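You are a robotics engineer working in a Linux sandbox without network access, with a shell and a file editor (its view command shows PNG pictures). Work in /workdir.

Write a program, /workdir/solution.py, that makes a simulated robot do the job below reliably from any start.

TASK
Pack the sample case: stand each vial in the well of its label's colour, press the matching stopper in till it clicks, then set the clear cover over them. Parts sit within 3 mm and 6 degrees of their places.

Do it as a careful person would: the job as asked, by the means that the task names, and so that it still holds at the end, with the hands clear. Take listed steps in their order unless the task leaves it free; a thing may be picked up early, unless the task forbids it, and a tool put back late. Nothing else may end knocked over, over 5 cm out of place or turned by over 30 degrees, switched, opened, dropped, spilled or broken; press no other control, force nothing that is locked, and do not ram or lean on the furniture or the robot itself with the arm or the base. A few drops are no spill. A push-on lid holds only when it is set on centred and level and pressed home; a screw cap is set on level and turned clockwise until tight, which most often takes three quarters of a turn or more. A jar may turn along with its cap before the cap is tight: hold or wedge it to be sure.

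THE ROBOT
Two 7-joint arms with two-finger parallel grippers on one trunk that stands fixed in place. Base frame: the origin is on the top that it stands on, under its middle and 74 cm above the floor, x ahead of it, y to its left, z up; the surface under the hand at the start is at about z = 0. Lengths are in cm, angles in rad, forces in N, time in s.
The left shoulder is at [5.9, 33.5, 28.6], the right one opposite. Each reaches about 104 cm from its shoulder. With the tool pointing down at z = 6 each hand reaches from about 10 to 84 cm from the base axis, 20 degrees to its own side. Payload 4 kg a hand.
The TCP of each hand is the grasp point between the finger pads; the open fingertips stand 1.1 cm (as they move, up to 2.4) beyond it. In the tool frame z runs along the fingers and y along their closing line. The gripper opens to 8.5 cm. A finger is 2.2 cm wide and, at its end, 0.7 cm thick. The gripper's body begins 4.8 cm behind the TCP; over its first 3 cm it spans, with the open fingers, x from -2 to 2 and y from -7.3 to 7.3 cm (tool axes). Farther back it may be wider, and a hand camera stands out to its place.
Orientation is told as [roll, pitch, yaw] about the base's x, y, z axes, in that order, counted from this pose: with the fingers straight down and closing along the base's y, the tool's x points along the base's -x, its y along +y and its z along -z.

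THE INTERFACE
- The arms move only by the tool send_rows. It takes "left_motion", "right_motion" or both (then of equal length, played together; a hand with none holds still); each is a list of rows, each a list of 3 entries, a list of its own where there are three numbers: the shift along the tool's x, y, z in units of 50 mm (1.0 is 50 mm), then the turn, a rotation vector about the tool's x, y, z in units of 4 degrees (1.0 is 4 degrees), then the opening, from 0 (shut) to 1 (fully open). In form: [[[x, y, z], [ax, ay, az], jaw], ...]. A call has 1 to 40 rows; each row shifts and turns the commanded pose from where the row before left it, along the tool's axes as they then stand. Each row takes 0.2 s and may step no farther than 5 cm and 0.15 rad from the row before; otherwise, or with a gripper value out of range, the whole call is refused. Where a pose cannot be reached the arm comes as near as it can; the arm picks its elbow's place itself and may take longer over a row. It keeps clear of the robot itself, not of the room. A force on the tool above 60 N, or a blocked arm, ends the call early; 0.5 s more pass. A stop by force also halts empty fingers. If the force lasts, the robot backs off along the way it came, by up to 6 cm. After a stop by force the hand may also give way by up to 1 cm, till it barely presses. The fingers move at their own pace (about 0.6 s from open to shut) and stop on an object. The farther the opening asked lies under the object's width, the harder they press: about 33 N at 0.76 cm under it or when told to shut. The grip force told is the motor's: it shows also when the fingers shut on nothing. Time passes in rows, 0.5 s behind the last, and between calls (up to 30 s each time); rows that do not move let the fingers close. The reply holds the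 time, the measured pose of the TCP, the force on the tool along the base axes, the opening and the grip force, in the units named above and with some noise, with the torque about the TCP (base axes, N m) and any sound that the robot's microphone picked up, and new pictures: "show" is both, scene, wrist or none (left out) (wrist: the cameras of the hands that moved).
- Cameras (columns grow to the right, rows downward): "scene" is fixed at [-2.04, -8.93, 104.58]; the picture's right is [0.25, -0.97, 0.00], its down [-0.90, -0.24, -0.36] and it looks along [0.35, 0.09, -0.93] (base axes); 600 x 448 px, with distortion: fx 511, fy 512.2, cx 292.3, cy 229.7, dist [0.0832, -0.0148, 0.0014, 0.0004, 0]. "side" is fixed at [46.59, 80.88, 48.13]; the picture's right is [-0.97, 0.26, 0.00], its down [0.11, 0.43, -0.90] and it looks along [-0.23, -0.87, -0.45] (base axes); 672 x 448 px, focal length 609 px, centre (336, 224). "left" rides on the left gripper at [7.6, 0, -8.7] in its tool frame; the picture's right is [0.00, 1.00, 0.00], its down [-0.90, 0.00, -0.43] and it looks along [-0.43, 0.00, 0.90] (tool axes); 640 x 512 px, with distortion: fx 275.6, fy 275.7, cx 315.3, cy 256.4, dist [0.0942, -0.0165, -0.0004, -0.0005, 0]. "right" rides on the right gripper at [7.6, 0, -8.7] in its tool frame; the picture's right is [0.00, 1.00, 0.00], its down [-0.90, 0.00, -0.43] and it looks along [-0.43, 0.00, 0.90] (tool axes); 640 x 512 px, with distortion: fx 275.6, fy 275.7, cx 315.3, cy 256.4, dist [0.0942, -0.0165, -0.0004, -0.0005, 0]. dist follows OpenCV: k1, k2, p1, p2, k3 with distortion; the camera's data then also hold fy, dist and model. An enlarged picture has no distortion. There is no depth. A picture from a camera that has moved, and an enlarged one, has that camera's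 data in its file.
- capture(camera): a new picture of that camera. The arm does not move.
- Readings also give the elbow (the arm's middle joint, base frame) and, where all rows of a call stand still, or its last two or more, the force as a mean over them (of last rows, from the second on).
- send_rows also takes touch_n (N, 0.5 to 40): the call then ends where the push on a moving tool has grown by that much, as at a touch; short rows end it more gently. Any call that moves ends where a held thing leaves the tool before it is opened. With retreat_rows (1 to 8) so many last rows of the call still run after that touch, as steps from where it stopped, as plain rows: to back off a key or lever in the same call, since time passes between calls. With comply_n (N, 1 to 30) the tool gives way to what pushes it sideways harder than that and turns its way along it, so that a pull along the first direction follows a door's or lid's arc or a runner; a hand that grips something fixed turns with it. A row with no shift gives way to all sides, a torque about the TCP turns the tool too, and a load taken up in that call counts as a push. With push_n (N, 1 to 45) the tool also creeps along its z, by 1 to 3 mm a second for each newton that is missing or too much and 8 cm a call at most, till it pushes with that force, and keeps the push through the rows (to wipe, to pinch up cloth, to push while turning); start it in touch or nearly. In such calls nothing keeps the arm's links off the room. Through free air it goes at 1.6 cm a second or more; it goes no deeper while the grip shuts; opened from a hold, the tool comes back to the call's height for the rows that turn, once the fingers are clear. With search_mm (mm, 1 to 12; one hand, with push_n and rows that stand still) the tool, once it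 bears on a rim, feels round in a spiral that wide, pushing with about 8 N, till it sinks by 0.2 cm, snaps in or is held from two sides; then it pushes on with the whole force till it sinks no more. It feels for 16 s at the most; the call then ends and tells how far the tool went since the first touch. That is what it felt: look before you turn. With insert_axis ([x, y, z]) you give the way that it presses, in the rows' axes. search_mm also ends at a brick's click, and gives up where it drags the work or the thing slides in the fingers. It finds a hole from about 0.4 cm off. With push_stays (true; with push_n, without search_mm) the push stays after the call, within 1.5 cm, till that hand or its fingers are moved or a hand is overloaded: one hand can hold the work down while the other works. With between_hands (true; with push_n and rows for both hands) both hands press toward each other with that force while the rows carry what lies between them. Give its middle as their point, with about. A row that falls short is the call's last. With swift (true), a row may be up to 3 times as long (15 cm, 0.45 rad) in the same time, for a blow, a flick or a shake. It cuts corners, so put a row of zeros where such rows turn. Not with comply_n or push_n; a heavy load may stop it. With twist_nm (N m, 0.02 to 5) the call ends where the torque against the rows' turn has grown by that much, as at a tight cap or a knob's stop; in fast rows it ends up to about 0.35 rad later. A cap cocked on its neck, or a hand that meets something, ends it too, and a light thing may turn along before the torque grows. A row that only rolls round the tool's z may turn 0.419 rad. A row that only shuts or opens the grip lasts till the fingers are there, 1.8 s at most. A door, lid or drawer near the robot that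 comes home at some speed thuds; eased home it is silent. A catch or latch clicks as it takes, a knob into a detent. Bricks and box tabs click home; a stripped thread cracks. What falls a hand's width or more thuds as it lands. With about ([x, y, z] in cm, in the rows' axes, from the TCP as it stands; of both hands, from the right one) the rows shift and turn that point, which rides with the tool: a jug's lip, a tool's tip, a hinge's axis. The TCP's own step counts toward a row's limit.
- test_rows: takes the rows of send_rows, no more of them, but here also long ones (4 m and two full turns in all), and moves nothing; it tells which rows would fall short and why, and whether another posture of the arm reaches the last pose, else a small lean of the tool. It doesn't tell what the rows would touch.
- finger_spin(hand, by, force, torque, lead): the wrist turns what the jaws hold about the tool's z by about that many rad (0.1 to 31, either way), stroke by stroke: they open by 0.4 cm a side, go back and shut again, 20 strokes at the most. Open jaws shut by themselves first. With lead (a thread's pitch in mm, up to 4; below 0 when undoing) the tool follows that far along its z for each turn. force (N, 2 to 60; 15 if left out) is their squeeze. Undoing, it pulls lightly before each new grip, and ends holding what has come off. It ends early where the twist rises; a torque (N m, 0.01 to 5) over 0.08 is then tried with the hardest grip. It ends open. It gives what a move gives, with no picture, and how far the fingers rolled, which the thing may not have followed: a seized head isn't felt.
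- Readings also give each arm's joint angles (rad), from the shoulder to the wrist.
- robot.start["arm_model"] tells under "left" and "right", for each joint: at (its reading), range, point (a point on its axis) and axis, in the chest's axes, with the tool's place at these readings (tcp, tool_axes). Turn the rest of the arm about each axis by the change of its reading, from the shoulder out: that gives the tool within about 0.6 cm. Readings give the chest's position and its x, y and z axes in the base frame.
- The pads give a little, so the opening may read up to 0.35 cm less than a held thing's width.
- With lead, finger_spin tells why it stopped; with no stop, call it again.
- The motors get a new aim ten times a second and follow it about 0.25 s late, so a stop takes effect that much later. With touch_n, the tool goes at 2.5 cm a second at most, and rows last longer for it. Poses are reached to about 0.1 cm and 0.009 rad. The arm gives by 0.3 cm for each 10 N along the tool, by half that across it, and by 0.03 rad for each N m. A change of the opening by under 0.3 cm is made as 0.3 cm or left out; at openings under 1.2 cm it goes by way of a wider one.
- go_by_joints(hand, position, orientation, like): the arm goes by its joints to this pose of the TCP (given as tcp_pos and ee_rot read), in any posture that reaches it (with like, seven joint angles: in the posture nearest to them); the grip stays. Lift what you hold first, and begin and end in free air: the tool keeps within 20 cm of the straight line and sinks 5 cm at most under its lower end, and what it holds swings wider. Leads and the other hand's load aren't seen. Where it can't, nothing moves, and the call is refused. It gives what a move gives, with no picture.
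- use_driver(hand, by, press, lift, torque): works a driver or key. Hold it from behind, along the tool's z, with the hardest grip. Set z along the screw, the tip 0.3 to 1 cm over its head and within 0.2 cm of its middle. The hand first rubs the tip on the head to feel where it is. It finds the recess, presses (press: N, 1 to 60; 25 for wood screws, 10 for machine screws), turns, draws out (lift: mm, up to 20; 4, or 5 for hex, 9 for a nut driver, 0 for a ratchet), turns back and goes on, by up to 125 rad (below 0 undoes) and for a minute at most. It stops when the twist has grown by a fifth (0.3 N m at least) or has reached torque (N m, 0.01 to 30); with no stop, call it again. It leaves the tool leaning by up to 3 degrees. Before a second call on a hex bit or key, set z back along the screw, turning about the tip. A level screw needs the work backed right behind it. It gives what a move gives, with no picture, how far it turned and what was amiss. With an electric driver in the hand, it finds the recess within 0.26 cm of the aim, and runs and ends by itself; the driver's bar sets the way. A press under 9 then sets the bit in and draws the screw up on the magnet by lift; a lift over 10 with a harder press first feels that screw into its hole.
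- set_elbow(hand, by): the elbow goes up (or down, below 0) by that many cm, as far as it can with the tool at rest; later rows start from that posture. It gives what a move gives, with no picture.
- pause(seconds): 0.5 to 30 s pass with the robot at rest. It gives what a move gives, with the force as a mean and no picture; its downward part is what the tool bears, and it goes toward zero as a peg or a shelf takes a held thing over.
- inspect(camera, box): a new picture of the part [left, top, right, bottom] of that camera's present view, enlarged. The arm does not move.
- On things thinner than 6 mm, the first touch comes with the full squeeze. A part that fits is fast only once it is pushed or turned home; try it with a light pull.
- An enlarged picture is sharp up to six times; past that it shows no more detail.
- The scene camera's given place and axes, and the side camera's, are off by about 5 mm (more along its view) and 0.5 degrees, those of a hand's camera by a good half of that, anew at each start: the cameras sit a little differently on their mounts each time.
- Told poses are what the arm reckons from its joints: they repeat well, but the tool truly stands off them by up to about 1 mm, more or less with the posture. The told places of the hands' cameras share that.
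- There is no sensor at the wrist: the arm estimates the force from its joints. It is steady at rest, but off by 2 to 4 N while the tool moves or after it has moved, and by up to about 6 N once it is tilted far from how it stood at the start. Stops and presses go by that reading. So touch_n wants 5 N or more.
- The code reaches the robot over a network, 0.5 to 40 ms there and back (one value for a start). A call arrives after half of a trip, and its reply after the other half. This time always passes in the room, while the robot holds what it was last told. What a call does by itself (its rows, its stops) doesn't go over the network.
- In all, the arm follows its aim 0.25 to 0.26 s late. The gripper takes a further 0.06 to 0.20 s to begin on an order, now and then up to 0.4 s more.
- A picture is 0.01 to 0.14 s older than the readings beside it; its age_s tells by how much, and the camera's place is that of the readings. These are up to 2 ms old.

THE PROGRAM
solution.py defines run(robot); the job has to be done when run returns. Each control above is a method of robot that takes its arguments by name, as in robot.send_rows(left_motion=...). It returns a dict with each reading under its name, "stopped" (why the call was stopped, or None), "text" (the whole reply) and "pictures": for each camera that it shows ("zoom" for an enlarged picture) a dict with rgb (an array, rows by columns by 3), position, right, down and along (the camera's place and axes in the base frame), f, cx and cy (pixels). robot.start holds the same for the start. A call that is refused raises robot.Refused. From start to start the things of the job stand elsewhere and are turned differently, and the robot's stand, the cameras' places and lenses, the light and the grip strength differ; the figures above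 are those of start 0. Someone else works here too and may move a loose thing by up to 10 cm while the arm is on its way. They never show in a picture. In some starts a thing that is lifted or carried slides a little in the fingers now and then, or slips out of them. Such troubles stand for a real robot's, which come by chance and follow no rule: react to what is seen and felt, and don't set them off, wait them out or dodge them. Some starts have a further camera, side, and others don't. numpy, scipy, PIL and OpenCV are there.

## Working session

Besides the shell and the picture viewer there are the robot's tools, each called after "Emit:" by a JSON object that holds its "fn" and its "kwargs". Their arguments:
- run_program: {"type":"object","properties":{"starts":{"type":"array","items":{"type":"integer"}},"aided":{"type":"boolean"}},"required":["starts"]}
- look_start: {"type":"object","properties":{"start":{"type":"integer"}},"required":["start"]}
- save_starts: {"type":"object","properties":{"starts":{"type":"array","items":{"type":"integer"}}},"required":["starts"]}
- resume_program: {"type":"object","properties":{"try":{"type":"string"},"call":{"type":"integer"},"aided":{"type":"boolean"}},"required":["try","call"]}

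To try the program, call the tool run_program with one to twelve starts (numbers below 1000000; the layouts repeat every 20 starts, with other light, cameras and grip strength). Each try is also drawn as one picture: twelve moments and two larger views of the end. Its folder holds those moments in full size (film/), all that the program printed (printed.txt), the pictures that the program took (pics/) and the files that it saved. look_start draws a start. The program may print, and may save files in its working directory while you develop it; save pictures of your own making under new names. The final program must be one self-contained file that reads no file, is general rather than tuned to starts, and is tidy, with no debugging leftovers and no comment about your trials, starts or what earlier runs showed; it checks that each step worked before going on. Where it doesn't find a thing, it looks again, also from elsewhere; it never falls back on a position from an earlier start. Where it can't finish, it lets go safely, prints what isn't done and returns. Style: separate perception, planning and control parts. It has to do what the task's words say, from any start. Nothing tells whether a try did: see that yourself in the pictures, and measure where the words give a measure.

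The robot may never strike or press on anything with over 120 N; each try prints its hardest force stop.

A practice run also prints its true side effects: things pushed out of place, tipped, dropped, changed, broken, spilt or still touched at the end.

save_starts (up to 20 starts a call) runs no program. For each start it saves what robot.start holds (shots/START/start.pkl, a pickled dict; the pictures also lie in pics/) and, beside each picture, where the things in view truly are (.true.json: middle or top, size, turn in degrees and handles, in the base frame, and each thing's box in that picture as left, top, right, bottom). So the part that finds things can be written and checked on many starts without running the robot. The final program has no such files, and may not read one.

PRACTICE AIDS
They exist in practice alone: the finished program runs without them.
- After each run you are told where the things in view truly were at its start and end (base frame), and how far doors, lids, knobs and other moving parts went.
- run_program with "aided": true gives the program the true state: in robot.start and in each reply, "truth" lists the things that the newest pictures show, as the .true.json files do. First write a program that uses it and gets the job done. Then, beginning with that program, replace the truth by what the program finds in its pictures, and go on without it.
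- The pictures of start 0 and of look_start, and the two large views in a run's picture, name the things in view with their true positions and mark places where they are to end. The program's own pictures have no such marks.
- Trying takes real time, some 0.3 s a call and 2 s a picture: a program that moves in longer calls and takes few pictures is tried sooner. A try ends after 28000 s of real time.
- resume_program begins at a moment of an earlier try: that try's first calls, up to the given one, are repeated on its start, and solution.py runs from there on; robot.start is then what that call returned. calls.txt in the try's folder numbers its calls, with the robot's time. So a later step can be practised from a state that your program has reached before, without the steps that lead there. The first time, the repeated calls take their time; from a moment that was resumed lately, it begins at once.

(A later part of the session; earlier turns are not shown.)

```bash
cd /workdir; cat dev/parts/30_plan.py dev/parts/40_control.py
```

```text
# ======================================================================================
# Planning: what stands where, and which poses and routes keep clear of it
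# ======================================================================================

CRUISE_FLOOR = 10.4       # while travelling, hand and load stay above this: higher than any part stands
TRAY_RIM = 1.15           # and the fingertips go no lower than this, where they can help it
LONGEST_ROW, WIDEST_TURN = 4.4, 0.135


KINDS = {"vial": COLOURS, "stopper": COLOURS, "cover": ("clear",)}       # in the order of packing


@dataclass(eq=False)
class Part:
    kind: str
    frame: Frame              # where it is; for a part in the hand, where it was taken from
    evidence: list            # its colour misfits in each look at it
    colour: str = "clear"
    failures: int = 0

    def __str__(self):
        return f"{self.colour} {self.kind}"

    @property
    def misfits(self):
        return np.minimum(self.evidence, 30.0).mean(0)


class Scene:
    """What is known of the case and its parts."""

    def __init__(self, shoulders, hands):
        self.stand = stand_solids([shoulder[:2] for shoulder in shoulders])
        self.case = None
        self.wells = None
        self.loose, self.packed = [], []
        self.bounds = np.array([(-7.0, -55.0), (59.0, 55.0)])      # where a hand is clear of the walls
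        self.widen(hands, 8.0)

    def widen(self, places, margin):
        places = np.array(places).reshape(-1, 3)[:, :2]
        corners = np.concatenate([self.bounds, places - margin, places + margin])
        self.bounds = np.array([corners.min(0), corners.max(0)])

    def wanted(self, kind):
        """The colours of this kind that are not packed yet."""
        return [c for c in KINDS[kind] if not any((part.kind, part.colour) == (kind, c) for part in self.packed)]

    def named(self, kind, held=()):
        """Share out the wanted colours among the parts of a kind; gives those that got one that fits."""
        parts, colours = [part for part in [*self.loose, *held] if part.kind == kind], self.wanted(kind)
        if kind == "cover" or not parts:
            return parts[:len(colours)]
        misfits = np.array([part.misfits[[COLOURS.index(colour) for colour in colours]] for part in parts])
        named = []
        for row, column in zip(*linear_sum_assignment(misfits)):
            parts[row].colour = colours[column]
            named += [parts[row]] * bool(misfits[row, column] < WRONG_COLOUR)
        return named

    def unfound(self, kind):
        return len(self.wanted(kind)) - len(self.named(kind))

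    def ready_for(self, part):
        """Whether all is packed that has to go in before this part."""
        if part.kind == "cover":
            return not self.wanted("stopper")
        return part.kind == "vial" or part.colour not in self.wanted("vial")

    def seat(self, part):
        """The part's frame when it is packed."""
        if part.kind == "cover":
            return raised(self.case, CASE_LEDGE)
        height = CASE_LEDGE + (VIAL_HEIGHT - PLUG_HEIGHT if part.kind == "stopper" else 0.0)
        return Frame(well_centres(self.case, height)[self.wells[part.colour]])

    def contents(self):
        return [(part.kind, self.case.inverse() @ part.frame) for part in self.packed if part.kind != "cover"]

    def move_case(self, case):
        self.case = case
        for part in self.packed:
            part.frame = self.seat(part)

    def case_solids(self):
        """The case with all that is packed."""
        return [] if self.case is None else part_solids("case", self.case) + solids_of(self.packed)

    def space(self, but=None, further=()):
        loose = solids_of(part for part in self.loose if part is not but)
        return Space(self.stand + self.case_solids() + loose + list(further), self.bounds)


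def solids_of(parts):
    return [solid for part in parts for solid in part_solids(part.kind, part.frame)]


def tool_frame(position, yaw, tilt=0.0):
    return Frame(position, turned(yaw, tilt) @ TOOL_DOWN)


def tilt_of(tool):
    return np.arctan2(-tool.axis @ heading(tool.yaw), -tool.axis[2])


def raised(frame, by):
    return Frame(frame.p + by * UP, frame.R)


def straight(start, goal, step=3.0):
    """Frames along the straight way from start to goal."""
    turn = Rotation.from_matrix(goal.R @ start.R.T).as_rotvec()
    count = int(max(np.linalg.norm(goal.p - start.p) / step, np.linalg.norm(turn) / WIDEST_TURN)) + 1
    return [Frame(start.p + share * (goal.p - start.p), Rotation.from_rotvec(share * turn).as_matrix() @ start.R)
            for share in np.linspace(0, 1, count + 1)[1:]]


@lru_cache(maxsize=None)
def hand_skin(opening):
    """Points on the hand, in the tool's frame."""
    tool = Frame((0, 0, 0))
    solids = finger_solids(tool, opening) + housing_solids(tool)
    return np.concatenate([solid.skin(np.clip(solid.half.max() / 2, 0.75, 2.4)) for solid in solids])


def load_skin(kind, grip):
    return np.concatenate([solid.skin(1.2) for solid in part_solids(kind, grip_frame(grip))])


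class Space:
    """The room that is left for one hand."""

    def __init__(self, solids, bounds):
        self.solids = solids
        self.low, self.high = bounds

    def clearance(self, tool, skin):
        """The least distance from these points of the tool to anything, up to 3 cm."""
        points = tool.place(skin)
        low, high = points.min(0), points.max(0)
        least = min(3.0, *(low[:2] - self.low), *(self.high - high[:2]))
        for solid in self.solids:
            gap = np.linalg.norm(solid.frame.p - np.clip(solid.frame.p, low, high)) - np.linalg.norm(solid.half)
            if gap < least:
                least = min(least, solid.distance(points).min())
        return least


class Reach:
    """One arm's workspace, told by the wrist's bearing and distance from the shoulder.

    The twist is the tool's yaw less that bearing; the last joint is in mid-range at a twist of pi.
    """

    def __init__(self, shoulder):
        self.shoulder = np.array(shoulder, float)

    def bearing(self, point):
        return np.arctan2(point[1] - self.shoulder[1], point[0] - self.shoulder[0])

    def polar(self, tool, twist_near=np.pi):
        wrist = tool.p - WRIST * tool.axis
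        bearing = self.bearing(wrist)
        twist = twist_near + wrap(tool.yaw - bearing - twist_near)
        return np.array([bearing, np.linalg.norm((wrist - self.shoulder)[:2]), tool.p[2], twist, tilt_of(tool)])

    def tool(self, bearing, distance, height, twist, tilt):
        tool = tool_frame((0, 0, 0), bearing + twist, tilt)
        position = self.shoulder + distance * heading(bearing) + WRIST * tool.axis
        return Frame((*position[:2], height), tool.R)

    def lean(self, tool):
        """The upper arm's angle from the vertical, with the elbow at its highest."""
        wrist = tool.p - WRIST * tool.axis - self.shoulder
        stretch = np.linalg.norm(wrist)
        inner = (UPPER_ARM ** 2 + stretch ** 2 - FOREARM ** 2) / (2 * UPPER_ARM * stretch)
        return np.arccos(wrist[2] / stretch) - np.arccos(min(inner, 1.0))

    def holds(self, tool):
        bearing, distance, _, twist, _ = self.polar(tool)
        stretch = np.linalg.norm(tool.p - WRIST * tool.axis - self.shoulder)
        return abs(bearing) < 2.2 and distance > 20 and 25.3 < stretch < 69 and abs(twist - np.pi) < 2.35

    def arc(self, start, end):
        """Frames from one set of polar values to another, spaced as widely as rows may be."""
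        frames = [self.tool(*q) for q in np.linspace(start, end, 9)]
        steps = [a.inverse() @ b for a, b in zip(frames, frames[1:])]
        rows = max(max(np.linalg.norm(step.p) / LONGEST_ROW, Rotation.from_matrix(step.R).magnitude() / WIDEST_TURN)
                   for step in steps)
        return [self.tool(*q) for q in np.linspace(start, end, int(8 * rows) + 2)[1:]]

    def routes(self, start, twist, goal, skin, space):
        """Clear ways up, round the shoulder and down to the goal: the plain and low ones first.

        A way that is not plain does its swing, its stretch or its twist before or after the rest.
        """
        sag = max(-(skin @ frame.R[2]).min() for frame in (start, goal))
        lowest = max(CRUISE_FLOOR + sag, min(start.p[2], goal.p[2]))
        needed = min(0.8, space.clearance(start, skin) - 0.1, space.clearance(goal, skin) - 0.1)
        for swing, stretch, turn in sorted(product((0.5, 0, 1), repeat=3), key=lambda shares: -shares.count(0.5)):
            for level in lowest + np.array([0.0, 2.0, 5.0, 11.0]):
                first, last = (raised(frame, max(level - frame.p[2], 0.0)) for frame in (start, goal))
                ends = self.polar(first, twist), self.polar(last)
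                via = ends[0] + (ends[1] - ends[0]) * (swing, stretch, 0.5, turn, turn)
                middle = [self.arc(*ends)] if swing == stretch == turn else [self.arc(ends[0], via), self.arc(via, ends[1])]
                legs = [straight(start, first), *middle, straight(last, goal)]
                if all(space.clearance(frame, skin) > needed for leg in legs for frame in leg):
                    yield [frame for leg in legs for frame in (leg + leg[-1:] if len(leg) > 1 else leg)]
                    break


YAWS = np.arange(0, 2 * np.pi, np.pi / 18)


def grasp_pose(part, yaw, tilt):
    """The tool's frame with the pads on the part."""
    point = part.frame.place(GRIP_HEIGHTS[part.kind] * UP)
    depth = {"vial": 1.0, "stopper": 0.35, "cover": 0.6}[part.kind]
    if part.kind == "stopper":
        point[2] = max(TRAY_RIM + 0.5 * abs(np.sin(tilt)), part.frame.p[2] + PLUG_HEIGHT + 0.2) + depth
    tool = tool_frame(point, yaw, tilt)
    return Frame(point - (FINGERTIP - depth) * tool.axis, tool.R)


def seating_pose(seat, grip, yaw):
    """The tool's frame, at this yaw, that puts the held part's foot upright at the seat."""
    return Frame(seat.p, turned(yaw + grip[4])) @ grip_frame(grip).inverse()


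def rank_poses(poses, reach, twist, space, extra_cost):
    """The poses that the arm reaches with its hand clear, the best first, each with its cost."""
    ranked = []
    for tool in filter(reach.holds, poses):
        clearance = space.clearance(tool, hand_skin(WORK_OPENING))
        if clearance > 0.05:
            new_twist = reach.polar(tool)[3]
            cost = 4 * max(0.9 - clearance, 0) + 0.1 * abs(new_twist - twist) + 0.05 * (new_twist - np.pi) ** 2
            ranked.append((cost + extra_cost(tool), tool))
    return sorted(ranked, key=lambda entry: entry[0])


def rank_grasps(part, reach, twist, space):
    """Ways to take a part: straight from above if there is room, else with the tool leaning."""
    ranked = []
    for lean in (0.0, 0.15, 0.3, 0.45, 0.6, 0.75):
        if ranked and ranked[0][0] < 5 * lean + 0.5:
            break
        yaws = part.frame.yaw + np.arange(4) * np.pi / 2 if part.kind == "cover" else YAWS
        poses = [grasp_pose(part, yaw, tilt) for yaw in yaws for tilt in {lean, -lean}]
        ranked += rank_poses(poses, reach, twist, space, lambda tool: 5 * lean)
        ranked.sort(key=lambda entry: entry[0])
    return ranked


def rank_seatings(kind, seat, grip, case, reach, twist, space):
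    """Ways to seat the held part; those are better that bring the camera over the case."""
    def poor_view(tool):
        return 0.06 * np.linalg.norm((tool.place(CAMERA_SEAT) - case.p)[:2])

    yaws = seat.yaw - grip[4] + np.array([0, np.pi]) if kind == "cover" else YAWS
    return rank_poses([seating_pose(seat, grip, yaw) for yaw in yaws], reach, twist, space, poor_view)


def rank_presses(top, reach, twist, space):
    """Ways to set the shut fingertips on a point."""
    return rank_poses([tool_frame(top + FINGERTIP * UP, yaw) for yaw in YAWS], reach, twist, space, lambda tool: 0.0)


def viewpoints(reach, target, twist, height):
    """Poses that show the target from a camera at this height, those nearest to this twist first."""
    for tilt, change in product((0.0, -0.25, -0.5), (0.0, 0.4, -0.4, 0.8, -0.8)):
        yaw = reach.bearing(target) + twist + change
        eye = np.append(target[:2], height) - height * np.tan(0.25 - 0.8 * tilt) * heading(yaw)
        tool = tool_frame(eye, yaw, tilt)
        tool = Frame(eye - tool.R @ CAMERA_SEAT, tool.R)
        if reach.holds(tool):
            yield tool


# ======================================================================================
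# Control: the arms, their grippers and their cameras
# ======================================================================================

TOUCH = 8.0               # N: ends a guarded move


class Setback(Exception):
    """A step did not go as planned."""


class Rig:
    """The robot, its latest readings, and a count of the clicks that it has heard."""

    def __init__(self, robot):
        self.robot = robot
        self.readings = robot.start
        self.clicks = 0
        self.arms = {side: Arm(self, side) for side in ("left", "right")}

    def move(self, control, **orders):
        try:
            self.readings = getattr(self.robot, control)(**orders)
        except self.robot.Refused as refusal:
            raise Setback(f"a move was refused ({refusal})") from refusal
        self.clicks += any(sound in str(self.readings.get("heard")) for sound in ("snap", "click"))
        return self.readings

    def other(self, arm):
        return self.arms["right" if arm.side == "left" else "left"]


class Arm:
    """One arm. Every move starts from the measured pose, so that errors don't add up."""

    def __init__(self, rig, side):
        self.rig, self.side = rig, side
        self.sign = 1 if side == "left" else -1
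        start = rig.robot.start
        self.reach = Reach(np.add(start["arm_model"][side]["point"][0], start["chest position"]) * (1, 1, 0)
                           + start["chest position"][2] * UP)
        self.jaw = self.opening
        self.mount = Frame((0, 0, 0))
        self.white = None
        self.parked = False
        self.load, self.grip = None, None

    def _reading(self, name):
        return self.rig.readings[f"{self.side}_{name}"]

    @property
    def tool(self):
        axes = Rotation.from_euler("xyz", self._reading("ee_rot")).as_matrix() @ TOOL_DOWN
        return Frame(self._reading("tcp_pos"), axes)

    @property
    def opening(self):
        return self._reading("opening")

    @property
    def twist(self):
        return self.reach.polar(self.tool, np.pi - self.sign * self._reading("joint angles")[6])[3]

    @property
    def elbow_astray(self):
        return abs(self._reading("joint angles")[2]) > 0.5

    def grips(self, kind):
        return -0.4 < self.opening - GRIP_WIDTHS[kind] < 0.25

    def solids(self):
        return finger_solids(self.tool, self.opening) + housing_solids(self.tool)

    def skin(self):
        """Points on the hand and its load, in the tool's frame."""
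        hand = hand_skin(round(max(self.opening, self.jaw), 1))
        return hand if self.load is None else np.concatenate([hand, load_skin(self.load.kind, self.grip)])

    def _rows(self, path):
        rows, jaw = [], float(np.clip(self.jaw / FULL_OPENING, 0, 1))
        for before, after in zip([self.tool] + path, path):
            step = before.inverse() @ after
            turn = Rotation.from_matrix(step.R).as_rotvec(degrees=True)
            rows.append([(step.p / 5).tolist(), (turn / 4).tolist(), jaw])
        return rows

    def _send(self, rows, **options):
        self.parked = False
        return self.rig.move("send_rows", **{f"{self.side}_motion": rows}, **options)

    def can_follow(self, path):
        sparse = [path[i] for i in np.unique(np.linspace(0, len(path) - 1, 40).round().astype(int))]
        try:
            reply = self.rig.robot.test_rows(**{f"{self.side}_motion": self._rows(sparse)})
        except self.rig.robot.Refused:
            return False
        return not any("fall short" in key for key in reply)

    def follow(self, path):
        """Move through free air. The last step is kept short, so that the arm arrives exactly."""
        before, goal = ([self.tool] + path)[-2:]
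        near = straight(goal, before, 0.3)[0] if np.linalg.norm(goal.p - before.p) > 0.4 else goal
        rows = self._rows(path[:-1] + [near, goal, goal])
        for first in range(0, len(rows), 40):
            if self._send(rows[first:first + 40])["stopped"]:
                raise Setback(f"the {self.side} arm was stopped on its way")
        if np.linalg.norm(self.tool.p - goal.p) > 1.5:
            raise Setback(f"the {self.side} arm fell short")

    def rise(self, by):
        if by > 0.2:
            self.follow(straight(self.tool, raised(self.tool, by), 2.0))

    def right_elbow(self):
        """Bring the elbow back over the line from shoulder to wrist; it strays as the arm swings about."""
        like = np.array(self._reading("joint angles"))
        bearing = self.reach.polar(self.tool)[0]
        like[[0, 1, 2, 4, 6]] = -self.sign * bearing, self.reach.lean(self.tool), 0, 0, self.sign * (np.pi - self.twist)
        self.rig.move("go_by_joints", hand=self.side, position=self._reading("tcp_pos"),
                      orientation=self._reading("ee_rot"), like=like.tolist())

    def lower(self, goal):
        """Line up above the goal, then go straight down to it or to a touch. Tells how far above it the hand ends."""
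        above = raised(goal, max(self.tool.p[2] - goal.p[2] - 0.3, 0.0))
        rows = self._rows(straight(self.tool, above, 0.5) + straight(above, goal, 0.5))
        for first in range(0, len(rows), 40):
            if self._send(rows[first:first + 40], touch_n=TOUCH)["stopped"]:
                break
        return self.tool.p[2] - goal.p[2]

    def set_jaw(self, opening):
        self.jaw = opening
        self._send(self._rows([self.tool] * 3))

    def push(self, force, search_mm=None):
        """Press straight down with this force; with search_mm, feel round for the way in first."""
        options = {"search_mm": search_mm} if search_mm else {}
        if abs(tilt_of(self.tool)) > 0.05:
            options["insert_axis"] = (-UP @ self.tool.R).tolist()
        self._send(self._rows([self.tool] * 5), push_n=force, **options)

    def _view(self, picture):
        view = View(picture)
        view.camera = view.camera @ self.mount
        if self.white is not None:
            view.white = self.white
        return view

    def look(self):
        """A view from the hand's camera, with both hands blanked."""
        view = self._view(self.rig.robot.capture(camera=self.side)["pictures"][self.side])
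        return view.without(finger_solids(self.tool, self.opening) + self.rig.other(self).solids())

    def look_at_fingers(self):
        """An enlarged view of what lies between the fingers."""
        reply = self.rig.robot.inspect(camera=self.side, box=[225, 215, 405, 359])
        return self._view(reply["pictures"]["zoom"]).without(finger_solids(self.tool, self.opening + 0.1), 1)


class Pilot:
    """Takes the hands from place to place, one at a time and clear of all that is known."""

    def __init__(self, rig, scene):
        self.rig, self.scene = rig, scene

    def travel(self, arm, poses, hover=0.0):
        """Go to the first of the poses that the arm can get to, or to this height above it; gives that pose."""
        self.park(self.rig.other(arm))
        return self._travel(arm, poses, hover)

    def park(self, arm):
        if not arm.parked:
            spot = (42.0, 42.0 * arm.sign, 28.0)
            twists = sorted((np.pi, np.pi + 0.9, np.pi - 0.9), key=lambda twist: abs(twist - arm.twist))
            self._travel(arm, [tool_frame(spot, arm.reach.bearing(spot) + twist) for twist in twists], 0.0)
            arm.parked = True

    def _travel(self, arm, poses, hover):
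        space = self.scene.space(further=self.rig.other(arm).solids())
        self._mind_elbow(arm, space)
        skin = arm.skin()
        clear = (pose for pose in poses if space.clearance(raised(pose, hover), skin) > 0.05)
        for pose in islice(clear, 12):
            goal = raised(pose, hover)
            for path in islice(arm.reach.routes(arm.tool, arm.twist, goal, skin, space), 2):
                if arm.can_follow(path + straight(goal, pose)):
                    arm.follow(path)
                    return pose
        raise Setback(f"the {arm.side} arm found no way")

    @staticmethod
    def _mind_elbow(arm, space):
        climb = max(17.0 - arm.tool.p[2], 0.0)
        if arm.elbow_astray and arm.load is None and space.clearance(raised(arm.tool, climb), arm.skin()) > 2.5:
            arm.rise(climb)
            print("  elbow", arm.side, arm._reading("joint angles"), arm._reading("elbow"), arm.tool.p)  # dev
            with suppress(Setback):
                arm.right_elbow()
            print("     ->", arm.side, arm._reading("joint angles"), arm._reading("elbow"), arm.tool.p)  # dev

    def look_from(self, arm, target, twist, height):
        if arm.load is None:
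            arm.jaw = FULL_OPENING
        self.travel(arm, viewpoints(arm.reach, target, twist, height))
        return arm.look().without(self.scene.stand)
```

```bash
cd /workdir; cat dev/parts/50_task.py
```

```text
# ======================================================================================
# The task: find everything, then pack the vials, the stoppers and the cover
# ======================================================================================

HOME_SIDES = {"vial": "left", "stopper": "right", "cover": "right"}
# Spots from which each hand surveys its own side of the table: x, y to that side, twist of the left hand.
SURVEY_SPOTS = ((36, 26, 3.1), (36, 36, 4.7), (22, 20, 3.1), (20, 40, 3.8), (46, 20, 1.6), (10, 16, 3.1),
                (10, 46, 4.2), (40, 46, 4.7), (26, 30, 1.2), (34, 4, 3.1), (48, 34, 4.7), (16, 6, 4.2))
TWISTS = (3.1, 1.5, 4.7)                                         # for looks at one place from three sides
FETCH_HOVERS = {"vial": 7.0, "stopper": 9.0, "cover": 4.5}       # above the grasp, for a first look
SEAT_HOVERS = {"vial": 6.3, "stopper": 2.4, "cover": 7.6}        # above the seat, for the last look
SEATED = 0.45                                                    # a part that stops higher than this is not in
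SETBACKS = 12                                                    # put up with for each kind of part


def attempt(step, tries=3):
    """Carry out a step, starting it afresh after a setback."""
    for _ in range(tries - 1):
        try:
            return step()
        except Setback as setback:
            print(f"Trying again: {setback}.")
    return step()


class Scout:
    """Moves the cameras about and keeps the scene up to date."""

    def __init__(self, rig, scene, pilot):
        self.rig, self.scene, self.pilot = rig, scene, pilot

    def explore(self):
        self.scene.move_case(self.find_case())
        for side in ("right", "left"):
            arm = self.rig.arms[side]
            views = attempt(lambda: self.calibrate(arm))
            self.survey([kind for kind in KINDS if HOME_SIDES[kind] == side], self.spots(arm), views)
            self.scene.widen([part.frame.p for part in self.scene.loose], 17.0)

    def find_case(self):
        """Find the case roughly, in the scene camera or else from the hands."""
        def views():
            yield View(self.rig.robot.start["pictures"]["scene"]), 70
            for arm in self.rig.arms.values():
                self.pilot.park(arm)
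            yield View(self.rig.robot.capture(camera="scene")["pictures"]["scene"]), 70
            for arm, twist in product(self.rig.arms.values(), TWISTS):
                yield self.pilot.look_from(arm, np.array([32.0, 0.0]), twist, 34), 40

        for view, reach in views():
            case, match = search_case(view, reach)
            if match > 0.6:
                return case
        raise Setback("the case was not found")

    def calibrate(self, arm):
        """Learn the hand camera's mount and its white, and the wells' colours, from three looks at the case."""
        scene = self.scene
        twists = sorted((1.1, 2.6, 4.1) if arm.sign > 0 else (5.2, 3.7, 2.2), reverse=arm.twist > np.pi)
        views = [self.pilot.look_from(arm, scene.case.p, twist, height) for twist, height in zip(twists, (24, 30, 24))]
        cases = [search_case(view, 30, scene.case.yaw)[0] for view in views]
        scene.move_case(cases[-1])
        mount, case = calibrate(views, cases)
        for view in views:
            view.camera = view.camera @ mount
        white, wells = read_rings(views, case)
        print("calibration", arm.side, mount.p.round(2), case.p.round(2), round(case.yaw, 3), [round(float(view.match(*case_outline(case))), 2) for view in views], white, wells and list(map(int, wells.values())))  # dev
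        if min(view.match(*case_outline(case)) for view in views) < 0.6 or wells is None:
            raise Setback("the views of the case disagree")
        arm.mount, arm.white, scene.wells = mount, white, wells
        note(arm.side, mount.p, mount.R, white)  # dev
        scene.move_case(case)
        for view in views:
            view.white = white
        return views

    @staticmethod
    def spots(arm):
        return [(arm, np.array([x, arm.sign * y]), np.pi + arm.sign * (twist - np.pi)) for x, y, twist in SURVEY_SPOTS]

    def survey(self, kinds, spots, views=(), enough=0):
        """Look from these spots (arm, target, twist) till no more than enough parts of these kinds are unfound."""
        scene = self.scene
        survey = Survey([kind for kind in KINDS if scene.unfound(kind)])

        def take(view):
            survey.add(view.without(scene.case_solids()))
            for finding in survey.findings([(part.kind, part.frame) for part in scene.loose]):
                scene.loose.append(Part(*finding))
                p = scene.loose[-1]; print("found", p.kind, p.frame.p.round(2), round(p.frame.yaw, 3), p.evidence and [(COLOURS[i], round(float(p.misfits[i]), 1)) for i in p.misfits.argsort()[:2]])  # dev

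        for view in views:
            take(view)
        for arm, target, twist in spots:
            if sum(map(scene.unfound, kinds)) <= enough:
                return
            with suppress(Setback):
                take(self.pilot.look_from(arm, target, twist, 30))

    def seek(self, kind, near=None):
        """Look for one more part of this kind: round a place, or else all over the table."""
        home = self.rig.arms[HOME_SIDES[kind]]
        arms = (home, self.rig.other(home))
        if near is None:
            spots = self.spots(arms[0]) + self.spots(arms[1])
        else:
            spots = [(arm, near, twist) for arm in arms for twist in TWISTS]
        self.survey([kind], spots, enough=max(self.scene.unfound(kind) - 1, 0))

    def locate(self, part, views):
        """Find a loose part again, about where it was, in close views; the last of them is new."""
        view = views[-1]
        found = search_standing(view, part.kind, part.frame.p, 1.0, least=0.35)
        if not found:
            raise Setback(f"the {part} is not where it was")
        agreeing = [seen for seen in views if np.linalg.norm(found[0][1] - part.frame.p) < 0.6] or [view]
        foot = refine_standing(agreeing, part.kind, found[0][1])
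        print("  locate", foot.round(2), round(found[0][0], 2), len(agreeing))  # dev
        part.frame = turn_cover(agreeing, foot) if part.kind == "cover" else Frame(foot)
        self.read_colour(part, view, part.frame)

    @staticmethod
    def read_colour(part, view, frame):
        misfits = None if part.kind == "cover" else part_misfits(view, part.kind, frame)
        if misfits is not None:
            part.evidence.append(misfits)
            print("  colour", [(COLOURS[i], round(float(misfits[i]), 1)) for i in misfits.argsort()[:2]])  # dev

    def track_case(self, arm, view):
        """Update the case's place from a view, or from higher up if need be; tells how far it had moved."""
        scene, before = self.scene, self.scene.case

        def candidates():
            yield refine_case(view, before, scene.contents())
            yield search_case(view, 30, before.yaw, scene.contents())
            for twist in TWISTS:
                yield search_case(self.pilot.look_from(arm, before.p, twist, 32), 30, before.yaw, scene.contents())

        for case, match in candidates():
            print("  case", case.p.round(2), round(case.yaw, 4), round(float(match), 2))  # dev
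            if match > 0.33:
                scene.move_case(case)
                return np.abs(well_centres(case) - well_centres(before)).max()
        raise Setback("the case was not found")

    def sees_seated(self, arm, part):
        """Whether the part shows in its seat, from where the hand is or from elsewhere."""
        def views():
            yield arm.look()
            for twist in TWISTS:
                yield self.pilot.look_from(arm, self.scene.case.p, twist, 26)

        for view in views():
            self.track_case(arm, view)
            seat = self.scene.seat(part).p
            found = search_standing(view, part.kind, seat, 0.5, least=0.3)
            print("  seated", found and (round(found[0][0], 2), (found[0][1] - seat).round(2)))  # dev
            if found and np.linalg.norm(found[0][1] - seat) < 0.5:
                return True
        return False


class Packer:
    """Fetches the parts and seats them."""

    def __init__(self, robot):
        self.rig = Rig(robot)
        self.arms = list(self.rig.arms.values())
        self.scene = Scene([arm.reach.shoulder for arm in self.arms], [arm.tool.p for arm in self.arms])
        self.pilot = Pilot(self.rig, self.scene)
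        self.scout = Scout(self.rig, self.scene, self.pilot)

    # ---------------------------------------------------------------------------------- fetching

    def choose(self, kind):
        """The part to pack next and the ways (cost, arm, pose) to take it, the best first; None if there is none."""
        scene, home = self.scene, self.rig.arms[HOME_SIDES[kind]]
        parts = [part for part in scene.named(kind) if scene.ready_for(part) and part.failures < 3]
        ways = {part: [] for part in sorted(parts, key=lambda part: part.failures)}
        for (arm, surcharge), part in product(((home, 0.0), (self.rig.other(home), 1.0)), ways):
            ranked = rank_grasps(part, arm.reach, arm.twist, scene.space(but=part))
            ways[part] += [(cost + surcharge + 3 * part.failures, arm, pose) for cost, pose in ranked]
            ways[part].sort(key=lambda way: way[0])
            if ranked and ways[part][0][0] < 1.0:
                return part, ways[part]
        return min(((part, ways[part]) for part in ways if ways[part]), key=lambda entry: entry[1][0][0], default=None)

    def approach(self, part, ways):
        """Bring a hand over the part; gives that arm and its grasp."""
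        for arm in dict.fromkeys(arm for _, arm, _ in ways):
            arm.jaw = WORK_OPENING
            with suppress(Setback):
                poses = [pose for _, hand, pose in ways if hand is arm]
                return arm, self.pilot.travel(arm, poses, FETCH_HOVERS[part.kind])
        part.failures += 1
        raise Setback(f"no hand gets to the {part}")

    def fetch(self, part, ways):
        """Take the part, looking at it from above and again from close by; gives the arm that holds it."""
        scene = self.scene
        arm, grasp = self.approach(part, ways)
        scene.loose.remove(part)
        views = []
        for gap in (HEIGHTS[part.kind] - GRIP_HEIGHTS[part.kind] + 1.7, 0.0):
            views.append(arm.look().without(scene.stand))
            yaw_before = part.frame.yaw
            self.scout.locate(part, views)
            grasp = grasp_pose(part, grasp.yaw + wrap(part.frame.yaw - yaw_before, np.pi), tilt_of(grasp))
            if arm.lower(raised(grasp, gap)) > 0.3:
                raise Setback(f"the hand met something on the way down to the {part}")
        print("  grasp", arm.side, grasp.p.round(2), round(grasp.yaw, 2), round(tilt_of(grasp), 2), round(scene.space().clearance(grasp, hand_skin(WORK_OPENING)), 2))  # dev
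        arm.set_jaw(0.0)
        if not arm.grips(part.kind):
            raise Setback(f"the fingers missed the {part}")
        arm.load, arm.grip = part, grip_between(arm.tool, part.frame)
        view = self.measure_grip(arm)
        self.scout.read_colour(part, view, arm.tool @ grip_frame(arm.grip))
        if part not in scene.named(part.kind, held=[part]) or not scene.ready_for(part):
            raise Setback(f"the {part.kind} in the hand has no place to go")
        return arm

    @staticmethod
    def measure_grip(arm, wide_view=None):
        """Update the grip from an enlarged view, which it gives; with a wide view, look for a slide first."""
        kind, view = arm.load.kind, arm.look_at_fingers()
        fits = [refine_grip(view, arm.tool, kind, arm.grip)]
        if wide_view and fits[0][1] < 0.52:
            fits.append(refine_grip(view, arm.tool, kind, search_grip(wide_view, arm.tool, kind, arm.grip)))
        print("  grip", arm.opening, arm.grip.round(2), *[((g - arm.grip)[:4].round(2), round(m, 2)) for g, m in fits])  # dev
        grip, match = max(fits, key=lambda entry: entry[1])
        if match > 0.3:
            arm.grip = grip
        return view

    # ---------------------------------------------------------------------------------- seating

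    def hover_over(self, arm, seat, height):
        ranked = rank_seatings(arm.load.kind, seat, arm.grip, self.scene.case, arm.reach, arm.twist, self.scene.space())
        return self.pilot.travel(arm, [pose for _, pose in ranked], height)

    def line_up(self, arm):
        """Bring the held part over its seat; gives the pose that seats it, as seen from there."""
        scene, part = self.scene, arm.load
        for _ in range(4):
            pose = self.hover_over(arm, scene.seat(part), SEAT_HOVERS[part.kind])
            if not arm.grips(part.kind):
                raise Setback(f"the {part} slipped out of the hand")
            view = arm.look()
            self.measure_grip(arm, view)
            if part.kind == "cover":
                before = arm.grip  # dev
                arm.grip = refine_cover_grip(view, arm.tool, arm.grip)
                print("  cover", (arm.grip - before).round(3))  # dev
            else:
                view = view.without(part_solids(part.kind, arm.tool @ grip_frame(arm.grip)))
            self.scout.track_case(arm, view)
            yaw = pose.yaw + wrap(scene.case.yaw - arm.grip[4] - pose.yaw, np.pi) * (part.kind == "cover")
            pose = seating_pose(scene.seat(part), arm.grip, yaw)
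            step = arm.tool.inverse() @ raised(pose, SEAT_HOVERS[part.kind])
            if np.linalg.norm(step.p) < 0.7 and Rotation.from_matrix(step.R).magnitude() < 0.08:
                return pose
        raise Setback(f"the {part} does not line up with its seat")

    def insert(self, arm):
        """Lower the held part into its seat, feeling for the way in if it lands on the rim."""
        part = arm.load
        for tries in range(4):
            pose = self.line_up(arm)
            height = arm.lower(raised(pose, -0.6)) - 0.6
            print("  touch", (arm.tool.p - pose.p).round(2), arm._reading("force"))  # dev
            rim = PLUG_HEIGHT if part.kind == "stopper" else CASE_SIZE[2] - CASE_LEDGE
            if SEATED < height < rim + SEATED and (tries > 0 or part.kind == "stopper"):
                arm.push(TOUCH, search_mm=4)
                height = arm.tool.p[2] - pose.p[2]
                print("  search", (arm.tool.p - pose.p).round(2), arm._reading("force"))  # dev
            if not arm.grips(part.kind):
                raise Setback(f"the {part} slipped out of the hand")
            if abs(height) < SEATED + 0.1 * (height < 0):
                return
            arm.rise(SEAT_HOVERS[part.kind] - height)
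        raise Setback(f"the {part} would not go in")

    def press(self, arm, clicks, forces):
        """Press ever harder till there is one more click than this; tells if there was."""
        for force in forces:
            if self.rig.clicks == clicks:
                arm.push(force)
                print("  push", force, arm.tool.p, arm._reading("force"))  # dev
        return self.rig.clicks > clicks

    def press_from_above(self, arm, part, clicks):
        """Press a stopper that stands in its vial home with the shut fingertips."""
        top = self.scene.seat(part).place((STOPPER_HEIGHT + 0.3) * UP)
        arm.set_jaw(0.0)
        ranked = rank_presses(top, arm.reach, arm.twist, self.scene.space())
        arm.lower(raised(self.pilot.travel(arm, [pose for _, pose in ranked], 2.0), -0.9))
        if not self.press(arm, clicks, (26, 33, 40)):
            print(f"No click was heard from the {part}, though it was pressed hard.")
        arm.rise(4.0)
        arm.set_jaw(WORK_OPENING)

    def seat(self, arm):
        """Set the held part into its seat, let go, and see that it is there."""
        part, clicks = arm.load, self.rig.clicks
        self.insert(arm)
        home = part.kind != "stopper" or self.press(arm, clicks, (20, 25))
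        self.let_go(arm)
        part.frame = self.scene.seat(part)
        self.scene.packed.append(part)
        if not self.scout.sees_seated(arm, part):
            self.scene.packed.remove(part)
            raise Setback(f"the {part} is not in its seat")
        if not home:
            self.press_from_above(arm, part, clicks)

    @staticmethod
    def let_go(arm):
        arm.set_jaw(WORK_OPENING)
        arm.load = None
        arm.rise(5.0)

    # ---------------------------------------------------------------------------------- setbacks

    def put_back(self, arm):
        """Stand the held part where it was taken from."""
        part = arm.load
        pose = self.hover_over(arm, part.frame, 6.0)
        arm.lower(raised(pose, -1.0))
        part.frame = arm.tool @ grip_frame(arm.grip)
        part.failures += 1
        self.let_go(arm)
        self.scene.loose.append(part)

    def clear_hands(self):
        """After a setback: empty hands, above all that stands about. Gives the place where a part fell, if one did."""
        fell = None
        for arm in self.arms:
            if arm.load is not None and not arm.grips(arm.load.kind):
                arm.load, fell = None, arm.tool.p
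            if arm.load is not None:
                self.put_back(arm)
            arm.rise(CRUISE_FLOOR + FINGERTIP - arm.tool.p[2])
        return fell

    # ---------------------------------------------------------------------------------- the whole job

    def pack(self, kind):
        """Pack all parts of a kind that can be packed."""
        scene = self.scene
        for _ in range(len(KINDS[kind]) + SETBACKS):
            choice = self.choose(kind)
            if choice is None and scene.unfound(kind):
                self.scout.seek(kind)
                choice = self.choose(kind)
            if choice is None:
                return
            part, ways = choice
            print(part, self.rig.readings["clock"], round(ways[0][0], 2))  # dev
            try:
                self.seat(self.fetch(part, ways))
            except Setback as setback:
                print(f"Setback: {setback}.")
                fell = attempt(self.clear_hands)
                if part not in scene.loose + scene.packed:
                    self.scout.seek(kind, near=part.frame.p if fell is None else fell)

    def finish(self):
        """Move the hands clear, and tell what is not done."""
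        for step in [self.clear_hands] + [partial(self.pilot.park, arm) for arm in self.arms]:
            with suppress(Setback):
                attempt(step)
        undone = [f"{colour} {kind}" for kind in KINDS for colour in self.scene.wanted(kind)]
        print(f"Not done: {', '.join(undone)}." if undone else "Done: the case is packed and covered.")


def run(robot):
    packer = Packer(robot)
    try:
        packer.scout.explore()
        for kind in KINDS:
            packer.pack(kind)
    except Setback as setback:
        print(f"Giving up: {setback}.")
    packer.finish()
```

```bash
cd /workdir; cat dev/ed.py dev/rec.py dev/cal.py dev/lib.py dev/build.py dev/stats.py dev/moves.py; ls runs; ls dev
```

```text
D='/workdir/dev/parts/'
H,V,P,L,C,T=[D+n for n in ('00_head.py','10_view.py','20_parts.py','30_plan.py','40_control.py','50_task.py')]
def sub(f,a,b,cnt=1):
    s=open(f).read(); assert a in s,(f,a[:60]); open(f,'w').write(s.replace(a,b,cnt))
def cut(f,a,b,new):
    s=open(f).read(); i=s.index(a); j=s.index(b,i) if b else len(s); open(f,'w').write(s[:i]+new+s[j:])
import pickle,cv2,numpy as np
def load(run):
    out=[]
    with open(f'/workdir/runs/{run}/rec.pkl','rb') as f:
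        while True:
            try: out.append(pickle.load(f))
            except EOFError: break
    return out
def pic(r,cam=None):
    p=r['pictures']; p=p[cam] if cam else list(p.values())[0]
    return {**p,'rgb':cv2.imdecode(p['rgb'],cv2.IMREAD_UNCHANGED)}
import os,pickle
from rec import *
from lib import *
def mounts(run,R):
    f=f'/workdir/runs/{run}/mounts.pkl'
    if os.path.exists(f): d=pickle.load(open(f,'rb')); return {k:Frame(*v) for k,v in d.items()}
    out={}
    if os.path.exists(f'/workdir/runs/{run}/notes.pkl'):
        with open(f'/workdir/runs/{run}/notes.pkl','rb') as g:
            while g.peek(1):
                n=pickle.load(g)
                if n[1] in ('left','right'): out[n[1]]=Frame(n[2],n[3]); out[n[1]+'_white']=n[4]
        return out
    for side in ('left','right'):
        idx=[i for i,(n,k,r) in enumerate(R) if n=='capture' and k['camera']==side][:3]
        views=[View(pic(R[i][2])) for i in idx]
        cases=[search_case(views[0],30)]; cases+= [search_case(v,30,cases[0].yaw) for v in views[1:]]
        out[side]=calibrate(views,cases)[0]
    pickle.dump({k:(v.p,v.R) for k,v in out.items()},open(f,'wb')); return out
def readings(R,i):
    while 'left_tcp_pos' not in R[i][2]: i-=1
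    return R[i][2]
def truth(R,i,name):
    for t in R[i][2].get('truth',[]):
        if t['name']==name: return t
def view_of(R,i,M):
    side=R[i][1]['camera']; v=View(pic(R[i][2])); 
    if side in M: v.camera=v.camera@M[side]
    if side+'_white' in M: v.white=M[side+'_white']
    return v
import glob,os,sys
_d=os.path.dirname(os.path.abspath(__file__))
for _f in sorted(glob.glob(_d+'/parts/*.py')):
    exec(compile(open(_f).read(),_f,'exec'))
def note(*a): pass
np.set_printoptions(precision=3,suppress=True,linewidth=170)
def tool_of(r,h): return Frame(r[h+'_tcp_pos'],Rotation.from_euler('xyz',r[h+'_ee_rot']).as_matrix()@TOOL_DOWN)
def save(name,rgb,scale=1): cv2.imwrite('/workdir/view/'+name,cv2.resize(np.clip(rgb,0,255).astype(np.uint8)[...,::-1],None,fx=scale,fy=scale,interpolation=cv2.INTER_CUBIC))
def dots(img,px,col,scale=1,r=1):
    for p in np.reshape(px,(-1,2)):
        if np.abs(p).max()<5000: cv2.circle(img,(int(round(((p[0]+.5)*scale-.5)*16)),int(round(((p[1]+.5)*scale-.5)*16))),int(16*r),col,-1,cv2.LINE_AA,4)
def big(v,scale=2,gain=1.3): return cv2.resize(np.clip(v.rgb*gain,0,255).astype(np.uint8),None,fx=scale,fy=scale,interpolation=cv2.INTER_CUBIC)
import glob,sys,os
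d=os.path.dirname(os.path.abspath(__file__))
s=''.join(open(f).read() for f in sorted(glob.glob(d+'/parts/*.py')))
if sys.argv[1:]==['final']: s=''.join(l for l in s.splitlines(True) if not l.rstrip().endswith('# dev'))
else: s+=open(d+'/recorder.py').read()
open(d+'/../solution.py','w').write(s); print(len(s.splitlines()),'lines')
import sys,glob,re,os
sys.path.insert(0,'/workdir/dev')
import numpy as np
num=lambda s:[float(x) for x in re.findall(r'-?\d+\.?\d*',s)]
for d in sorted(glob.glob(f'/workdir/runs/{sys.argv[1]}*')):
    L=open(d+'/log.txt').read().splitlines(); cur=''; tou=[]; out=[]; push=[]; seated=[]; case=[]; loc=[]
    for l in L:
        m=re.match(r'\[(\d+)\] (.*)',l)
        if not m: out.append(l); continue
        n,s=m.groups(); w=s.split()
        if re.match(r'\w+ (vial|stopper|cover) \d',s): cur=' '.join(w[:2])
        elif w[0]=='touch':
            v=num(s); tou.append(v[2])
            if abs(v[2])>.3: out.append(f'[{n}] {cur} {s.strip()[:40]}')
        elif w[0]=='search': out.append(f'[{n}] {cur} {s.strip()[:40]}')
        elif w[0]=='push': push.append(int(w[1]))
        elif w[0]=='seated': v=num(s); seated.append(v[0] if v else 0)
        elif w[0]=='case': case.append(num(s)[-1])
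        elif w[0]=='locate': loc.append(num(s)[3])
        elif w[0]=='grip':
            parts=re.findall(r'array\(\[(.*?)\]\), ([-\d.]+)\)',s)
            if len(parts)>1 or max(abs(np.array(num(parts[0][0]))*(1,1,1,4)))>.25: out.append(f'[{n}] {cur} grip '+' | '.join(re.sub(r'\s+','',a)+' '+b for a,b in parts))
        elif w[0]=='stopped:' and 'it sank' not in s: out.append(f'[{n}] {cur} {s.strip()[:150]}')
        elif w[0]=='heard:' and w[1]!='snap': out.append(f'[{n}] {cur} {s.strip()[:100]}')
        elif w[0] in('Setback:','Trying','Giving','No','Not','REFUSED'): out.append(f'[{n}] {s[:150]}')
    print(os.path.basename(d),'pushes',{f:push.count(f) for f in sorted(set(push))},'min seated',min(seated+[1]),'case',min(case+[1]),'locate',min(loc+[1]),'elbow',sum('elbow' in l for l in L))
    for o in out[:int(sys.argv[2]) if sys.argv[2:] else 14]: print('    ',o)
import sys,glob,os; sys.path.insert(0,'/workdir/dev')
from rec import *
# jumps of things that are not in a hand
for d in sorted(glob.glob(f'/workdir/runs/{sys.argv[1]}*')):
    R=load(os.path.basename(d)); last={}; rd=R[0][2]
    for i,(n,k,r) in enumerate(R):
        if not isinstance(r,dict): continue
        if 'left_tcp_pos' in r: rd=r
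        for t in r.get('truth',[]):
            c=np.array(t['centre']); nm=t['name']
            held=any(np.linalg.norm(c-rd[h+'_tcp_pos'])<7.5 and 1.5<rd[h+'_opening']<3 for h in('left','right'))
            if nm in last:
                c0,i0,h0,t0=last[nm]
                if (not held and not h0 and np.linalg.norm(c-c0)>.45) or (h0 and not held and np.linalg.norm(c-c0)>.8) or abs(t['tilt']-t0['tilt'])>6:
                    print(os.path.basename(d),f'{i0}->{i}',nm,c0,'->',c,'tilt',t0['tilt'],t['tilt'],'yaw',t0['yaw'],t['yaw'],'held',h0,held,'tcp',rd['left_tcp_pos'] if 'vial' in nm else rd['right_tcp_pos'])
            last[nm]=(c,i,held,t)
002_start0
003_start0
004_start0
005_start12
005_start15
005_start2
006_start21
006_start23
006_start26
006_start27
006_start29
006_start34
006_start36
006_start38
007_start0
007_start1
007_start15
007_start9
008_start12
008_start15
008_start2
008_start3
008_start4
008_start9
base.py
build.py
cal.py
cam.py
data.py
det.pkl
ed.py
kin.py
lib.py
m1.py
m2.py
m3.py
mont.py
mot.py
mounts.pkl
moves.py
parts
parts_v1
prep.py
rec.py
recorder.py
stats.py
t_case.py
t_col.py
t_cov.py
t_cov2.py
t_cov3.py
t_det.py
t_det2.py
t_geo.py
t_geo2.py
t_geo3.py
t_grip.py
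t_grip2.py
t_lay.py
t_pole.py
t_route.py
t_sur.py
t_wall.py
zooms.pkl
```

```bash
cd /workdir; cat runs/008_start2/log.txt | cut -c1-200 | sed -n 1,400p | grep -n -i -E "orange stopper|Setback|found stopper|Trying|Not done|locate" | tail -60; ls runs/008_start2
```

```text
109:[143]   locate [47.67 31.16  0.28] 0.8 1
111:[145]   locate [47.68 31.14  0.37] 0.84 2
122:[159]   locate [48.58 21.21  0.28] 0.89 1
124:[161]   locate [48.6  21.23  0.36] 0.92 2
135:[177]   locate [ 32.73 -29.57   0.29] 0.82 1
137:[179]   locate [ 32.73 -29.58   0.25] 0.8 2
150:[194]   locate [ 33.61 -20.92   0.27] 0.77 1
152:[196]   locate [ 33.59 -20.91   0.26] 0.81 2
166:[212]   locate [ 32.77 -35.18   0.43] 0.83 1
168:[214]   locate [ 32.73 -35.18   0.26] 0.8 2
182:[230]   locate [ 28.78 -37.09   0.36] 0.8 1
184:[232]   locate [ 28.76 -37.09   0.35] 0.77 2
197:[247]   locate [ 35.04 -43.69   0.32] 0.9 1
199:[249]   locate [ 35.04 -43.71   0.34] 0.78 2
215:[268]   locate [ 17.41 -23.49   0.14] 0.73 1
217:[270]   locate [ 17.35 -23.47   0.02] 0.68 2
231:[286]   locate [  8.55 -23.71   0.01] 0.88 1
233:[288]   locate [  8.56 -23.72   0.03] 0.73 2
246:[301] orange stopper 418.9 3.1
249:[307]   locate [  9.33 -40.69   0.04] 0.8 1
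251:[309]   locate [  9.92 -41.36   0.02] 0.51 1
254:[311] Setback: the fingers missed the orange stopper.
256:[312] Trying again: the right arm was stopped on its way.
257:[319] found stopper [  8.82 -39.76   0.15] -0.0 [('orange', 0.0), ('red', 15.7)]
258:[319] orange stopper 443.8 3.04
259:[322]   locate [  8.97 -39.94   0.16] 0.75 1
261:[324] Setback: the orange stopper is not where it was.
262:[331] found stopper [  8.78 -39.65  -0.06] -0.0 [('orange', 0.0), ('red', 15.1)]
263:[331] orange stopper 459.5 3.02
265:[333] Setback: no hand gets to the orange stopper.
266:[333] orange stopper 463.3 6.0
267:[338]   locate [  8.86 -39.69  -0.01] 0.75 1
269:[340] Setback: the orange stopper is not where it was.
270:[347] found stopper [  8.8  -39.64  -0.03] -0.0 [('orange', 0.0), ('red', 15.0)]
271:[347] orange stopper 476.4 3.02
273:[349] Setback: no hand gets to the orange stopper.
274:[349] orange stopper 480.0 6.0
275:[354]   locate [  8.85 -39.68   0.02] 0.77 1
277:[356] Setback: the orange stopper is not where it was.
278:[363] found stopper [  8.83 -39.65  -0.01] -0.0 [('orange', 0.0), ('red', 14.9)]
279:[363] orange stopper 493.2 3.02
280:[366]   locate [  8.84 -39.71   0.05] 0.76 1
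282:[368] Setback: the orange stopper is not where it was.
283:[375] found stopper [  8.83 -39.65   0.  ] -0.0 [('orange', 0.0), ('red', 14.6)]
284:[375] orange stopper 508.7 3.02
285:[378]   locate [  8.86 -39.73   0.06] 0.75 1
287:[380] Setback: the orange stopper is not where it was.
288:[387] found stopper [  8.78 -39.66  -0.04] -0.0 [('orange', 0.0), ('red', 15.1)]
289:[387] orange stopper 524.1 3.02
290:[390]   locate [  9.07 -39.91  -0.05] 0.72 1
292:[392]   locate [  9.66 -40.61  -0.08] 0.42 1
295:[394] Setback: the fingers missed the orange stopper.
296:[406] found stopper [  8.41 -38.93   0.02] -0.0 [('orange', 0.1), ('red', 14.2)]
297:[406] orange stopper 554.1 6.33
299:[410] Setback: no hand gets to the orange stopper.
300:[410] orange stopper 564.1 9.32
301:[412] Setback: no hand gets to the orange stopper.
302:[412] orange stopper 564.1 12.32
303:[414] Setback: no hand gets to the orange stopper.
304:[416] Not done: orange stopper, clear cover.
calls.txt
film
film.png
log.txt
notes.pkl
pics
printed.txt
rec.pkl
solution.py
```

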